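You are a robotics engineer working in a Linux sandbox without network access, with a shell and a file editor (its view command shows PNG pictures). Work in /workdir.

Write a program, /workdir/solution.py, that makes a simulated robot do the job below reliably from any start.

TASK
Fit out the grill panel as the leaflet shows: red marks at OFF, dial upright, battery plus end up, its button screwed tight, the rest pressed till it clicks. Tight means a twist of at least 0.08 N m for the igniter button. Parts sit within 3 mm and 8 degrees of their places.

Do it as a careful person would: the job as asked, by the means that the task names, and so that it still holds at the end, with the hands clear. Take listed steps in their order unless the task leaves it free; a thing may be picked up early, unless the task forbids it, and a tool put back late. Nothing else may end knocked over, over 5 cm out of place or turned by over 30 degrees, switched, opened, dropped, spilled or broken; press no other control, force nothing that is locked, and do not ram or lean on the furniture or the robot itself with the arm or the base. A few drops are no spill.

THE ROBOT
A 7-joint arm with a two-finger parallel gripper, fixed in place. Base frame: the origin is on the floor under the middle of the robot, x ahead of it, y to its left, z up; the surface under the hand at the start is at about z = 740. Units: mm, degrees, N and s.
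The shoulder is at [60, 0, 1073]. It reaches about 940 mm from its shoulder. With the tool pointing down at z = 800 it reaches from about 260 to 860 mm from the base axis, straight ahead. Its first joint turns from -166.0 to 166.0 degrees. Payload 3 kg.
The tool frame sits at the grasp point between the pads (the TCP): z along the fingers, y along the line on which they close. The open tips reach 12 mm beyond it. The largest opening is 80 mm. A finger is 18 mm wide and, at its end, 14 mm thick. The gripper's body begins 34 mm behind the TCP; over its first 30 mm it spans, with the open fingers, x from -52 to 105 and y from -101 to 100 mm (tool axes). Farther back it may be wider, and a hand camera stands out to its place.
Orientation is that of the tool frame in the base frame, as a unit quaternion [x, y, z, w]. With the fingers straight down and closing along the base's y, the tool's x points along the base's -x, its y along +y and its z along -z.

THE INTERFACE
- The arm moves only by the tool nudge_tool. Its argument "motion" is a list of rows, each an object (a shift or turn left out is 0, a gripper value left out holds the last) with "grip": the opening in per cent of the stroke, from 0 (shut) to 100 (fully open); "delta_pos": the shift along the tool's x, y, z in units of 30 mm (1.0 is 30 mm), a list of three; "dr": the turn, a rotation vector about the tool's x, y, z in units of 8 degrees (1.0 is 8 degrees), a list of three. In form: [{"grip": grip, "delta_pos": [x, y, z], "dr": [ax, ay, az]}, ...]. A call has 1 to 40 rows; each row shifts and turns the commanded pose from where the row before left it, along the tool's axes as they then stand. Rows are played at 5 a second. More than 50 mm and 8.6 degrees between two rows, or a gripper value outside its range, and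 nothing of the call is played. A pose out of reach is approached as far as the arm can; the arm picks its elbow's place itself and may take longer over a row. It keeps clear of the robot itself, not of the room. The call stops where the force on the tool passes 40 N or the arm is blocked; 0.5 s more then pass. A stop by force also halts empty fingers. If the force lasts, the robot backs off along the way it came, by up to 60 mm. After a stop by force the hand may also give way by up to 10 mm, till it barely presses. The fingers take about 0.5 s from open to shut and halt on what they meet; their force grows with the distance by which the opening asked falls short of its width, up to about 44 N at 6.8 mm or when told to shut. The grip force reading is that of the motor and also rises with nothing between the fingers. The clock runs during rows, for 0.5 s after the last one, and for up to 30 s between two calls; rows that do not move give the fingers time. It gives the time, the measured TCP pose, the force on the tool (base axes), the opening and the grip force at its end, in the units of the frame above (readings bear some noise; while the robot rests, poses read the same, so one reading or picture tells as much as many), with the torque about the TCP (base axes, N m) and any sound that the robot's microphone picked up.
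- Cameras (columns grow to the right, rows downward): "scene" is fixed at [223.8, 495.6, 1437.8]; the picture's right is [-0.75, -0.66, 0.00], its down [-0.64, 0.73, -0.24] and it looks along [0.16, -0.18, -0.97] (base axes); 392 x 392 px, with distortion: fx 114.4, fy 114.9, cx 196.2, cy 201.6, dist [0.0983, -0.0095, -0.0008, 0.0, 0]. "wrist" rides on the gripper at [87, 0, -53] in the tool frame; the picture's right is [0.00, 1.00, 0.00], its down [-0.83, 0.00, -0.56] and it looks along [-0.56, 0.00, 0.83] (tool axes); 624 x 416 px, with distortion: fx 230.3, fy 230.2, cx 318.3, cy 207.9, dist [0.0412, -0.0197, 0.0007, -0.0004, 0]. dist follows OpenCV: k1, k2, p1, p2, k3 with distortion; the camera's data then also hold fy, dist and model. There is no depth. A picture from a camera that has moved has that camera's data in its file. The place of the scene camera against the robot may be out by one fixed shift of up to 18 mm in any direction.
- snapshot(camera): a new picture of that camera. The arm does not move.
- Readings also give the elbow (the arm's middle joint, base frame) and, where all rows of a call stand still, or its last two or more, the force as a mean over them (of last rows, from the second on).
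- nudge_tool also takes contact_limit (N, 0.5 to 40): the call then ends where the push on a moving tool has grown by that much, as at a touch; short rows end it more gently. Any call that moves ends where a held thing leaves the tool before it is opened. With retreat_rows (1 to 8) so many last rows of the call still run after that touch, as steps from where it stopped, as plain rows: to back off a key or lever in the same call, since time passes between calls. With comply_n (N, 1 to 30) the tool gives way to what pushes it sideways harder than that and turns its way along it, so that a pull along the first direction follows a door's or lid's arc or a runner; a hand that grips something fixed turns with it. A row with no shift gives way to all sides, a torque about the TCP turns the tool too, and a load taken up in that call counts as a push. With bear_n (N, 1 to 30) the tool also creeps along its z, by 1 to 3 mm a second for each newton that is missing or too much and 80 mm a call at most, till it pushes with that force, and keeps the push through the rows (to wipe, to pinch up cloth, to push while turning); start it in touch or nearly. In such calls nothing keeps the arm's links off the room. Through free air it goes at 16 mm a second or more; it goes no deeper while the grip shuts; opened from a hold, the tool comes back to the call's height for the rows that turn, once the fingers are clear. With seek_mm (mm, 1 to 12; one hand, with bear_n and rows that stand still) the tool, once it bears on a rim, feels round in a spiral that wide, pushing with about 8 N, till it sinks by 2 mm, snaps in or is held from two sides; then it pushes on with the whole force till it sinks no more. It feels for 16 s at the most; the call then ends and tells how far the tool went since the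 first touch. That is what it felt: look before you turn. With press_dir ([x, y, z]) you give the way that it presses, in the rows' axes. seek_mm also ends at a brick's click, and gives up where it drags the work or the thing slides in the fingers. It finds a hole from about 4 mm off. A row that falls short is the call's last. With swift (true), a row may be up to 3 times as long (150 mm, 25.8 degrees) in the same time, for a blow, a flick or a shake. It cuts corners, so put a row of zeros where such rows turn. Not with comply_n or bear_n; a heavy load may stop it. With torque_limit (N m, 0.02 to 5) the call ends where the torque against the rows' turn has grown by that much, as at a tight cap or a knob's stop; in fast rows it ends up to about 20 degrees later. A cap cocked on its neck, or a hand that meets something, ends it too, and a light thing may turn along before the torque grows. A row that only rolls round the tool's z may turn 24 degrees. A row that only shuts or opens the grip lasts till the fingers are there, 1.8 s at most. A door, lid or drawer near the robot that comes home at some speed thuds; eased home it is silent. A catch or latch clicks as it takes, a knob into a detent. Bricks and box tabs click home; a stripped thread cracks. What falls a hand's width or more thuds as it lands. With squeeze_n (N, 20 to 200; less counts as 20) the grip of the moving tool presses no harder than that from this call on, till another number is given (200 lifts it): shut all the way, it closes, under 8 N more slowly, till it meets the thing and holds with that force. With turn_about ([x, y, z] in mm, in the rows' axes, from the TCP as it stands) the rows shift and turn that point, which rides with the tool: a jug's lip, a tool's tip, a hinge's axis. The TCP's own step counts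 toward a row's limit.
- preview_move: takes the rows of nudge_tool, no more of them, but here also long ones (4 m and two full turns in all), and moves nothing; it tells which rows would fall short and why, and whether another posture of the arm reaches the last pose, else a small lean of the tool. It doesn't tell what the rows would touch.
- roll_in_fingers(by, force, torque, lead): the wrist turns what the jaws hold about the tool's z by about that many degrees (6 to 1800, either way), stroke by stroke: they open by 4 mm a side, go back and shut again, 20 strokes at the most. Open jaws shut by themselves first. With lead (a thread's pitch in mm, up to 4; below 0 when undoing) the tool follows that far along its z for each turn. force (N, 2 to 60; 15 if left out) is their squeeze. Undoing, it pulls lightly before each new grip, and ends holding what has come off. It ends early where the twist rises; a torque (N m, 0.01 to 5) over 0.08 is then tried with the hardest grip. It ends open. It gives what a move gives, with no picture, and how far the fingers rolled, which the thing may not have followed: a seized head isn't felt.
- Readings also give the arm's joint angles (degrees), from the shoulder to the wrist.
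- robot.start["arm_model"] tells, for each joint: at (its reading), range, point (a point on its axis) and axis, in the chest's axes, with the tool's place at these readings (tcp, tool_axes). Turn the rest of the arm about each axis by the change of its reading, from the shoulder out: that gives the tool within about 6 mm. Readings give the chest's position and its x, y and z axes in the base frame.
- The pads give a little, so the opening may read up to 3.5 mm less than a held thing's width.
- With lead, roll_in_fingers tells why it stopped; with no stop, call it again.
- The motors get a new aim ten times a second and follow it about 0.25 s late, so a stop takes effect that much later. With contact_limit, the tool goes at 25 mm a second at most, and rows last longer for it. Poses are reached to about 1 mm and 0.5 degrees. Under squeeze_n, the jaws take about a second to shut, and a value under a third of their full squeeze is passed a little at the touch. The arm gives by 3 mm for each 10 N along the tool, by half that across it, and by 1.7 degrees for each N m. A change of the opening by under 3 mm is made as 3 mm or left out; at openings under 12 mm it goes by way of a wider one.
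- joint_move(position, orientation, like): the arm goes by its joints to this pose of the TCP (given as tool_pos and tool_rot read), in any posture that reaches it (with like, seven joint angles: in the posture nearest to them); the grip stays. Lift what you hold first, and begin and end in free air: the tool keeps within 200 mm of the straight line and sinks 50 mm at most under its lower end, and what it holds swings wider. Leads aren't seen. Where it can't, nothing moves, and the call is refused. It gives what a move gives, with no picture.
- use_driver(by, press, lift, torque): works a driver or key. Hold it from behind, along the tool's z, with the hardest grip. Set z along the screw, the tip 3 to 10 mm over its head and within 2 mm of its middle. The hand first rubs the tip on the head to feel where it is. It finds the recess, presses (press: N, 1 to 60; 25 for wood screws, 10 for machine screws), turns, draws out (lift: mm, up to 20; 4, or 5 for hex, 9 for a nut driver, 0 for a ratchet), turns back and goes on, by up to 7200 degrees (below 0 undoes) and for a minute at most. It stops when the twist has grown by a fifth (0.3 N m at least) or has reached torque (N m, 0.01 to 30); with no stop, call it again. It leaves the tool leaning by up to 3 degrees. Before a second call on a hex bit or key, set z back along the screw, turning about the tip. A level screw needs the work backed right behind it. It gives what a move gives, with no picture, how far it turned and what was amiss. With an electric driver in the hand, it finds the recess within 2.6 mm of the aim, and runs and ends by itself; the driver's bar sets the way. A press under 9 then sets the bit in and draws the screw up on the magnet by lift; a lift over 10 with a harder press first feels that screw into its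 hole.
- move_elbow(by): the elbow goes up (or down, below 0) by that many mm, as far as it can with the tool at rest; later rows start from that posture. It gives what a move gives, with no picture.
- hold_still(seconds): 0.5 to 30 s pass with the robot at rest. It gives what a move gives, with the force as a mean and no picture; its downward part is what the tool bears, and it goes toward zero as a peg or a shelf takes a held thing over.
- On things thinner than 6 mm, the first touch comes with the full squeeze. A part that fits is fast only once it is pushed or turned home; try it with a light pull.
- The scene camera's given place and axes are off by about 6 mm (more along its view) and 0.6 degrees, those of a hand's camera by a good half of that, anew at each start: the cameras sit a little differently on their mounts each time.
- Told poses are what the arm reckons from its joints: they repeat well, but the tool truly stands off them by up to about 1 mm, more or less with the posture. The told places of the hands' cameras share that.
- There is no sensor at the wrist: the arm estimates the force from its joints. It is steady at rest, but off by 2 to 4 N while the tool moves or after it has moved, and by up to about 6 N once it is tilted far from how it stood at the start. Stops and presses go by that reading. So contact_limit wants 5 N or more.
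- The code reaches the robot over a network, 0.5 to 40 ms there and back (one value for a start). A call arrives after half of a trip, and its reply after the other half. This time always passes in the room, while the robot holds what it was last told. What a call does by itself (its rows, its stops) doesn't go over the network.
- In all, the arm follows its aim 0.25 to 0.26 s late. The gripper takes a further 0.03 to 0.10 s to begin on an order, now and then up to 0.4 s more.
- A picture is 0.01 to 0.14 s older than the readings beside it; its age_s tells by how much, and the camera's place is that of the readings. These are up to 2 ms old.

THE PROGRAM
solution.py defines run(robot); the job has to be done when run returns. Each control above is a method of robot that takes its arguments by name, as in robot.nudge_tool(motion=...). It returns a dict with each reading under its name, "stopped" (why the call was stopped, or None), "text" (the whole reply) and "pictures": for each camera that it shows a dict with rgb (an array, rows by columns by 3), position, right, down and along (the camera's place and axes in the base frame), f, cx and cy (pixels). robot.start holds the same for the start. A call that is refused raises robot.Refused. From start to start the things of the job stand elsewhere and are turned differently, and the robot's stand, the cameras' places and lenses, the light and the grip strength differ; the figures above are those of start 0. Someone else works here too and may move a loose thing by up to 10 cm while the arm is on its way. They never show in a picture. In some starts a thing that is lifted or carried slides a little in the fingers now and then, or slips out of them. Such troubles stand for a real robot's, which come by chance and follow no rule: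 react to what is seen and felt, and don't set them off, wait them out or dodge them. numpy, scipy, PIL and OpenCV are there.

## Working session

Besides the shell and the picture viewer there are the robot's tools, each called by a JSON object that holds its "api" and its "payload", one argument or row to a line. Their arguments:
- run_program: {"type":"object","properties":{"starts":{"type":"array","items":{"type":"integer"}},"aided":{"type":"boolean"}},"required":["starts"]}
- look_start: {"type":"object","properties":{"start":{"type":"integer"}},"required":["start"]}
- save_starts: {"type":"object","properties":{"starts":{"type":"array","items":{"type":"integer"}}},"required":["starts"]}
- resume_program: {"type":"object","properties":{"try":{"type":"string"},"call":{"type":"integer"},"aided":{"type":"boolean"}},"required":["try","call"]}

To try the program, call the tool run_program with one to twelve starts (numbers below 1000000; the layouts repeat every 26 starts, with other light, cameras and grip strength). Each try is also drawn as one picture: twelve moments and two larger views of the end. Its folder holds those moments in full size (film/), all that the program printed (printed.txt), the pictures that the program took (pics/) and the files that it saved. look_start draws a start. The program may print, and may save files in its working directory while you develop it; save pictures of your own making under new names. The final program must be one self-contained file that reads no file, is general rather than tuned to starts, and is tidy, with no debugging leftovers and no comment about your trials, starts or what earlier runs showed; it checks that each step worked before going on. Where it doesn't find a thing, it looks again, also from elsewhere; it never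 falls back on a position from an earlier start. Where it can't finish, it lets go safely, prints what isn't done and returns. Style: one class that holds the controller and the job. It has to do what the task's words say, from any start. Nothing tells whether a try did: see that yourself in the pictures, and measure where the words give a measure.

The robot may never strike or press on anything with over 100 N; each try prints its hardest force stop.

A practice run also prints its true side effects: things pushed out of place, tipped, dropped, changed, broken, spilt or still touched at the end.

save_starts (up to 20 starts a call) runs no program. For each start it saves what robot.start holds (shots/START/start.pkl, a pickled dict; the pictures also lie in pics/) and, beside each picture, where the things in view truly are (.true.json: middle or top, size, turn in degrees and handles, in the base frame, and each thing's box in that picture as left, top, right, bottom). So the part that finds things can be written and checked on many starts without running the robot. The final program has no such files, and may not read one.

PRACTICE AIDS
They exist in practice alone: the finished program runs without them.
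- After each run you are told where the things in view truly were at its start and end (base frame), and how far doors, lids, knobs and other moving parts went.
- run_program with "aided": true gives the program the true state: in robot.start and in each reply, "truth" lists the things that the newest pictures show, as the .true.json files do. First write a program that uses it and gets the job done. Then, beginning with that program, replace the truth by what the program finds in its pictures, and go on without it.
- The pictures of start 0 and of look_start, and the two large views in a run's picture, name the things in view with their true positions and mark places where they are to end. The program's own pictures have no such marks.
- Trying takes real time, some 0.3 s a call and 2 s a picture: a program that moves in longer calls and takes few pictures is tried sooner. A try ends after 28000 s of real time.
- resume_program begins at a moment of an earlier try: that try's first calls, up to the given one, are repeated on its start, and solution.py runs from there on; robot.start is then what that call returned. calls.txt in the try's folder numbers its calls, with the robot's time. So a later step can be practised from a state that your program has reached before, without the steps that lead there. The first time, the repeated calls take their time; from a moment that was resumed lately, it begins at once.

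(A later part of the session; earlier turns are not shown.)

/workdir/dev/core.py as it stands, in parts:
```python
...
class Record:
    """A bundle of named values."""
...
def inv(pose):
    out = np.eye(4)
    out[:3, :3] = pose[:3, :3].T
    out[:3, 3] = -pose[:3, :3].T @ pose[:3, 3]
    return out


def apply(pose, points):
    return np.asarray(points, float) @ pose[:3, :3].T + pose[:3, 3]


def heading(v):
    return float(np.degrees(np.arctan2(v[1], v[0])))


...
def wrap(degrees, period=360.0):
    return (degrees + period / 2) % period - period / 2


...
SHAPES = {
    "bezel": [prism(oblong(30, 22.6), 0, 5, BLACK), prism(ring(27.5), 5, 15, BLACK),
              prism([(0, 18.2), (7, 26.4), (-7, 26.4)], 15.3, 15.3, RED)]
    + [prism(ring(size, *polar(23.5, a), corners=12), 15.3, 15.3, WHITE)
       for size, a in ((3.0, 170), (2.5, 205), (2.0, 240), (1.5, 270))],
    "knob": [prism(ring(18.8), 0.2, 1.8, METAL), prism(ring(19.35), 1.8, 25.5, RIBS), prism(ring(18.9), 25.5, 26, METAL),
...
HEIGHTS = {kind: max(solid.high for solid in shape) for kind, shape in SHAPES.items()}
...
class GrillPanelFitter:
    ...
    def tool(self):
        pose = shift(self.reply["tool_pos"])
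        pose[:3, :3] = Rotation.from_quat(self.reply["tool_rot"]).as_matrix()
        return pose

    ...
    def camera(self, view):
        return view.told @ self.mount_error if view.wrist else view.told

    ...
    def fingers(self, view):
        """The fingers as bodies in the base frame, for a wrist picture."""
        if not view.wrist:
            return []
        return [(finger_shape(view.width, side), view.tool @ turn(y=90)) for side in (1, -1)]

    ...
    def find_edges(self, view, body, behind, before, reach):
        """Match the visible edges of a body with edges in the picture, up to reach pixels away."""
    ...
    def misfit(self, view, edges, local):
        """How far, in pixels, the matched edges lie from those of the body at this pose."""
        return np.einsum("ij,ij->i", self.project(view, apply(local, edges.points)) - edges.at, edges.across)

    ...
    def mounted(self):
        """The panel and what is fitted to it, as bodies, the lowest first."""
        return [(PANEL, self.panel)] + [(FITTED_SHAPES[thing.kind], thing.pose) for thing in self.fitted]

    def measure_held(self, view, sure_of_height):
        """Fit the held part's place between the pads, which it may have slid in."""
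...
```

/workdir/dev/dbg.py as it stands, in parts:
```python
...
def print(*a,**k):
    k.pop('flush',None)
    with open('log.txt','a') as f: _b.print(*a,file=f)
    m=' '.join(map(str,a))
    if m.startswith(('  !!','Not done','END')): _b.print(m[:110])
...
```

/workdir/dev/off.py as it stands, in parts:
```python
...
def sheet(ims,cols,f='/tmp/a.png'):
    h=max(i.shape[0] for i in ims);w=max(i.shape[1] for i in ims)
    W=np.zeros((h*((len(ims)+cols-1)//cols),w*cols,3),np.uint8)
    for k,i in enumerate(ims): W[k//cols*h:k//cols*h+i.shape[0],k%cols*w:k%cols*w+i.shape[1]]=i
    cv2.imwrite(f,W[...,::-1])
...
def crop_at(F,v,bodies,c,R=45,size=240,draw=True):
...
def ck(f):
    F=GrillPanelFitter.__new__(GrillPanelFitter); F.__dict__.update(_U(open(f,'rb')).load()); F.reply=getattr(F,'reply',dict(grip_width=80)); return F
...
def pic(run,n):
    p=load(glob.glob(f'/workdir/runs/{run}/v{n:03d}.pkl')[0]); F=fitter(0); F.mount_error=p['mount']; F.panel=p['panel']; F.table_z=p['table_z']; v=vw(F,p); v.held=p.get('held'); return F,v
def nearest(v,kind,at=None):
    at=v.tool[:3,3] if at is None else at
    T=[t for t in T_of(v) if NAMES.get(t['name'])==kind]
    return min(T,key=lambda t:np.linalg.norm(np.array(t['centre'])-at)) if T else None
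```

```bash
cd /workdir && cat > dev/theld.py <<'E'
import sys; sys.path.insert(0,'/workdir/dev')
from off import *
import re,os
def cases(runs):
    for r in runs:
        if not os.path.exists(f'/workdir/runs/{r}/log.txt'): continue
        step=0; first=True
        for l in open(f'/workdir/runs/{r}/log.txt'):
            if l.startswith('==='): step+=1
            if 'picked' in l: first=True
            m=re.match(r'  held pic(\d+)',l)
            if m:
                yield r,int(m.group(1)),step,first; first=False
def setup(r,n,step):
    F,v=pic(r,n)
    f=f'/workdir/runs/{r}/step{step}.ck'
    F.fitted=ck(f).fitted if os.path.exists(f) else []
    F.held=Record(kind=v.held[0],pose=v.held[1].copy(),width=v.width)
    return F,v
def err(F,v,kind,pose):
    c=apply(pose,[0,0,HEIGHTS[kind]/2]); t=nearest(v,kind,c)
    per={'housing':90,'red rocker':180,'blue rocker':180,'battery':1,'button':1}.get(kind,360)
    return np.r_[v.tool[:3,:3].T@(c-t['centre']),wrap(heading(pose[:3,0])-t['yaw'],per),t['tilt']]
if __name__=='__main__':
  for r,n,step,first in cases(['030_start53','030_start56','030_start70','030_start73']):
    if not first: continue
    F,v=setup(r,n,step); k=F.held.kind
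    e0=err(F,v,k,v.tool@F.held.pose)
    t,l=F.measure_held(v,False)
    print(r[-2:],n,k[:6].ljust(6),'prior',e0.round(1),'tight %.2f'%t[1],err(F,v,k,t[0])[:4].round(1),'loose %.2f'%l[1],err(F,v,k,l[0])[:4].round(1))
E
OMP_NUM_THREADS=1 python3 dev/theld.py | sed 's/  */ /g' | sort -k3,3 -s
```

```text
53 154 batter prior [ 0.9 0.4 -0. -0.3 0. ] tight 0.75 [ 0.8 0.6 -0. 0.5] loose 0.76 [0.5 0.6 0. 0.4]
70 111 batter prior [-0.2 -0.1 -0.2 -0.2 1. ] tight 0.70 [-0.4 0.2 -0.2 -0.2] loose 0.75 [-1.1 0.1 0.2 -0.4]
73 99 batter prior [-0.5 0.7 -1.6 -0.4 1. ] tight 0.53 [-0.4 0.1 -1.6 -0.5] loose 0.69 [ 0.1 0.3 -1. 0.2]
53 15 bezel prior [-0.3 0.7 -0.2 -0.2 0. ] tight 0.75 [ 0.1 0.5 -0.2 -0.2] loose 0.84 [-0.7 0.5 0.5 -0.4]
53 20 bezel prior [ 0.8 -0.1 -6. 0.2 0. ] tight 0.12 [ 0.9 0.2 -6. -3.1] loose 0.87 [ 1.2 -0.1 -1. -0.6]
53 25 bezel prior [-0.4 -0.3 -0.4 -0.3 0. ] tight 0.72 [-0.4 -0.1 -0.4 -0.4] loose 0.82 [-1.3 0. 0.2 -0.3]
56 17 bezel prior [ 0.1 -0.2 0.2 0. 0. ] tight 0.88 [-0.1 0.1 0.1 0. ] loose 0.91 [-0.2 0.1 0. -0.3]
56 22 bezel prior [-0.4 -0.2 -4.6 8. 0. ] tight 0.10 [-0.3 -0.3 -4.6 7.6] loose 0.79 [-0.3 -0.3 -0.3 0.8]
56 30 bezel prior [ 0. 0.3 -0.6 -0.2 0. ] tight 0.81 [ 0.1 0.3 -0.6 -0.1] loose 0.83 [-0.5 0.4 -0.1 -0.2]
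70 15 bezel prior [ 0.4 -0.2 0.1 -0.1 0. ] tight 0.76 [ 0.2 -0.4 0.1 -0.2] loose 0.86 [-0.4 -0.5 0.3 0.2]
70 20 bezel prior [-0.1 0.4 -0.9 0.1 0. ] tight 0.70 [ 0.2 0.8 -0.9 -0.1] loose 0.88 [-1. 0.8 0.1 -0.2]
70 25 bezel prior [-0.3 -0. -0.5 -0.1 0. ] tight 0.70 [-0.3 -0.2 -0.5 0.2] loose 0.81 [-0.5 -0.2 -0.4 0.3]
73 15 bezel prior [ 0. -0.2 -0.8 -0.5 0. ] tight 0.87 [ 0.1 -0.1 -0.7 -0.2] loose 0.88 [-0.3 -0.1 -0.5 -0.1]
73 20 bezel prior [-0.1 -0. -0.4 -0.3 0. ] tight 0.79 [-0.5 0.1 -0.5 -0.1] loose 0.85 [-1.4 0.1 -0. 0. ]
73 28 bezel prior [ 0.3 -0.3 -1. 0.2 0. ] tight 0.90 [ 0.1 0. -1. -0. ] loose 0.91 [ 0. 0. -1.1 0.1]
53 203 blue r prior [-0.4 -0.4 0.7 -0.2 0. ] tight 0.80 [-0.4 -0.6 0.7 -0.1] loose 0.86 [-0. -0.6 0.6 -0.2]
70 196 blue r prior [-0.8 -0.1 -0.3 -0.5 0. ] tight 0.64 [-0.6 -0.2 -0.3 -0.5] loose 0.82 [-0.3 -0.3 0.3 -0.5]
73 146 blue r prior [-0.6 -1. 0.4 -0. 0. ] tight 0.81 [-0.5 -0.7 0.4 -0.1] loose 0.93 [-1.2 -0.7 0.9 -0.1]
53 159 button prior [ 1.5 -0.1 0.5 -0.1 0. ] tight 0.16 [ 1.4 -0. 0.5 0. ] loose 0.84 [-0.3 -0.4 0. -0.1]
70 116 button prior [ 1.1 0.2 -0.4 -0.2 0. ] tight 0.87 [ 0.7 0.1 -0.4 0. ] loose 0.92 [ 0.1 0.1 -0.2 -0.4]
70 136 button prior [ 1.4 0.2 -0.2 -0.4 0. ] tight 0.53 [ 0.8 -0.2 -0.3 0.4] loose 0.97 [ 0.1 -0.3 -0.3 -0.3]
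70 148 button prior [ 0.8 -0.2 0.6 -0.1 0. ] tight 0.36 [ 0.4 -0.3 0.6 0.4] loose 0.98 [ 0.1 -0.2 -0. 0.3]
73 104 button prior [ 0.9 -0.4 0.1 -0. 0. ] tight 0.21 [ 0.7 -0.1 0.1 0. ] loose 0.92 [-1. -0.3 0. 0.2]
73 127 button prior [ 2.3 0.1 0.6 -0.2 0. ] tight 0.18 [2.3 0.2 0.6 0.2] loose 0.94 [ 0.3 0.2 0. -0.1]
53 146 housin prior [ 0.2 0.1 -0.6 -3.7 0. ] tight 0.94 [ 0.1 0.1 -0.6 0.3] loose 0.99 [-0.2 0.1 -0.1 0.8]
70 99 housin prior [ 0.7 -0.4 -0.1 -8.8 0. ] tight 0.82 [ 0.5 -0.2 -0.1 -0.6] loose 0.96 [-0.1 -0.2 0.2 0.6]
70 106 housin prior [0.8 0.7 0.5 2. 0. ] tight 0.98 [0.6 0.5 0.5 1.2] loose 0.99 [0.4 0.5 0.5 1.2]
73 73 housin prior [-0.8 -0.2 -0.2 0.5 0. ] tight 0.84 [-0.6 -0.4 -0.2 -1.1] loose 0.83 [-0.7 -0.4 0.1 -1.1]
73 80 housin prior [ 1.1 0.9 -0.7 -7.4 1. ] tight 0.57 [ 0.9 1. -0.7 -2.5] loose 0.86 [-0.4 0.9 -0.7 0.3]
73 87 housin prior [ 0.9 0.7 0.2 -7.6 0. ] tight 0.70 [ 0.7 0.6 0.2 -2. ] loose 0.89 [ 0. 0.6 -0. -0.4]
73 94 housin prior [-0.3 0.5 -4.4 -0.4 0. ] tight 0.65 [-0.4 0.5 -4.4 1.9] loose 0.88 [-0.1 0.4 -0.9 0.9]
53 33 knob prior [-1.1 -0. -0. -1.2 1. ] tight 0.67 [-1.1 -0.3 -0. -0.9] loose 0.68 [ 0.6 -0.5 -1. -0.6]
53 38 knob prior [-0.5 -0.1 0.3 -2. 1. ] tight 0.71 [-0.4 -0.3 0.3 -1.6] loose 0.70 [ 1.1 -0.5 -0.4 -1.5]
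56 35 knob prior [-1.2 -0.6 0. -0.2 0. ] tight 0.77 [-0.7 -0.5 0.1 -0.8] loose 0.82 [-0.2 -0.4 0. 0.3]
56 43 knob prior [-1.4 -0.5 1.2 -0. 1. ] tight 0.67 [-1.4 -0. 1.2 -0.1] loose 0.52 [ 0.6 0. 0.8 13.1]
56 48 knob prior [-0.1 0.5 0.4 -0.7 0. ] tight 0.81 [-0.4 0.3 0.4 0.6] loose 0.83 [ 0.2 0.3 -0. -0.1]
70 30 knob prior [-0.7 -0.7 -0.2 -0.4 1. ] tight 0.63 [-0.2 -0.9 -0.2 -2.1] loose 0.72 [ 0.1 -0.9 -0.2 -0.8]
70 35 knob prior [-1.5 0.2 1.1 -0.5 0. ] tight 0.66 [-1.6 0.4 1.1 -0.8] loose 0.63 [-0.6 0.4 0.4 0.3]
70 40 knob prior [-0.1 -0.1 0.6 -1. 0. ] tight 0.67 [-0.5 -0.5 0.6 -1.8] loose 0.73 [-0.3 -0.5 0.3 -0.7]
73 33 knob prior [-1.6 -0.2 -0.3 0.6 1. ] tight 0.77 [-1.5 -0.3 -0.3 0.6] loose 0.78 [-1. -0.3 -0.5 0.3]
73 38 knob prior [-0.8 0.9 -0.1 -1.4 0. ] tight 0.54 [-1.2 0.8 -0.1 -4.1] loose 0.68 [-0.3 0.8 -0.7 -0.9]
73 43 knob prior [-0.2 -0.3 0.1 0.9 1. ] tight 0.75 [-0.5 -0.2 0.1 0.4] loose 0.77 [ 0.6 -0.1 -0.5 -0.6]
53 192 red ro prior [ 0.5 -0.5 1.5 -0.2 0. ] tight 0.42 [ 0.4 -0.4 1.5 -0.2] loose 0.80 [-0.1 -0.3 0.3 -0.1]
73 135 red ro prior [-1.8 0.8 -0.5 0.1 1. ] tight 0.56 [-1.7 0.9 -0.5 0.1] loose 0.82 [-1.1 1. -0.9 0.1]
53 73 thermo prior [-0.8 0.5 0.7 1. 0. ] tight 0.74 [-1.1 0.8 0.7 0.4] loose 0.91 [-0.2 0.4 -0.1 0.4]
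53 80 thermo prior [ 3.5 -0.2 -5.6 2.1 5. ] tight 0.12 [ 3.6 -0.1 -5.6 -2.6] loose 0.98 [-0.1 -0.1 0.1 0.2]
53 87 thermo prior [-2. 0.1 -7.3 2.8 1. ] tight 0.21 [-2. 0.3 -7.3 3.8] loose 0.32 [-9.9 -0.5 -4. 6.3]
53 100 thermo prior [-0.1 -0.8 -0.7 -0. 2. ] tight 0.69 [-0. -0.9 -0.7 -0.8] loose 0.91 [-0.5 -0.7 -0.7 -0.4]
53 107 thermo prior [ 1.1 0.3 -3.6 1.1 3. ] tight 0.16 [ 1.2 0.2 -3.6 7. ] loose 0.96 [-0.2 0.2 0.1 0.5]
53 114 thermo prior [ 2.9 -0.5 -4.3 -0.3 4. ] tight 0.15 [ 2.9 -0.3 -4.3 -2.2] loose 0.97 [ 1.1 -0.6 -0.3 0.1]
70 52 thermo prior [-0. 0.3 0.1 0.8 1. ] tight 0.67 [ 0.1 -0. 0.1 0.7] loose 0.94 [-0.5 0. 0.3 0.2]
70 59 thermo prior [ 0.3 0. -0.7 0. 1. ] tight 0.66 [ 0.5 0. -0.7 -0.1] loose 0.95 [-0.1 -0. -0.1 -0.7]
70 66 thermo prior [ 0.1 -0.8 -0.7 -0.1 2. ] tight 0.62 [ 0. -0.6 -0.7 -0.2] loose 0.89 [ 0.1 -0.5 -0.9 -1.2]
70 73 thermo prior [-0.1 -0.1 -0.5 0.6 1. ] tight 0.86 [ 0.3 -0.1 -0.6 -0.7] loose 0.95 [ 0.3 -0.1 -0.5 -0.5]
70 80 thermo prior [ 0.4 -0.6 -0.6 0.8 1. ] tight 0.79 [ 0.2 -0.6 -0.6 0.1] loose 0.97 [ 0.2 -0.5 -0.8 0. ]
70 87 thermo prior [-0.6 -0.3 0. -0.2 1. ] tight 0.66 [-0.4 -0. -0. -1.2] loose 0.94 [ 0.5 -0. -0.4 -1. ]
73 61 thermo prior [ 0.2 -0.3 -1.1 0.7 1. ] tight 0.53 [ 0.5 -0.2 -1.1 -3.4] loose 0.78 [-0.5 -0.2 -0.3 -0.2]
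```

```bash
cd /workdir && cat > /tmp/t.py <<'E'
import sys; sys.path.insert(0,'/workdir/dev')
from theld import *
ims=[]
for r,n,step in [('030_start56',43,4),('030_start70',35,4),('030_start53',33,3),('030_start73',20,1)]:
    F,v=setup(r,n,step); k=F.held.kind
    t,l=F.measure_held(v,False); pose=t[0] if k=='knob' else l[0]
    c=apply(pose,[0,0,HEIGHTS[k]/2])
    ims+=[crop_at(F,v,[],c,R=36,size=400,draw=False),crop_at(F,v,[(SHAPES[k],pose)]+F.fingers(v),c,R=36,size=400)]
    e=F.find_edges(v,(SHAPES[k],pose),F.mounted(),F.fingers(v),2)
    m=F.misfit(v,e,inv(F.camera(v))@pose)
    print(k,[(s,int(e.trust[e.solid==s].sum()),round(float((e.weight*(abs(m)<.8))[e.solid==s].sum()/e.trust[e.solid==s].sum()),2)) for s in np.unique(e.solid)])
sheet(ims,4)
E
OMP_NUM_THREADS=1 python3 /tmp/t.py
```

```text
knob [(np.int64(0), 2, 0.0), (np.int64(1), 77, 0.27), (np.int64(2), 40, 0.97), (np.int64(3), 117, 0.7), (np.int64(4), 42, 0.98)]
knob [(np.int64(0), 5, 0.41), (np.int64(1), 78, 0.33), (np.int64(2), 38, 0.55), (np.int64(3), 93, 0.88), (np.int64(4), 46, 0.81)]
knob [(np.int64(0), 5, 0.61), (np.int64(1), 75, 0.33), (np.int64(2), 38, 0.53), (np.int64(3), 110, 0.8), (np.int64(4), 44, 0.88)]
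bezel [(np.int64(1), 159, 0.78), (np.int64(2), 36, 0.94), (np.int64(3), 24, 1.0), (np.int64(4), 24, 1.0), (np.int64(5), 24, 0.83), (np.int64(6), 12, 0.92)]
```

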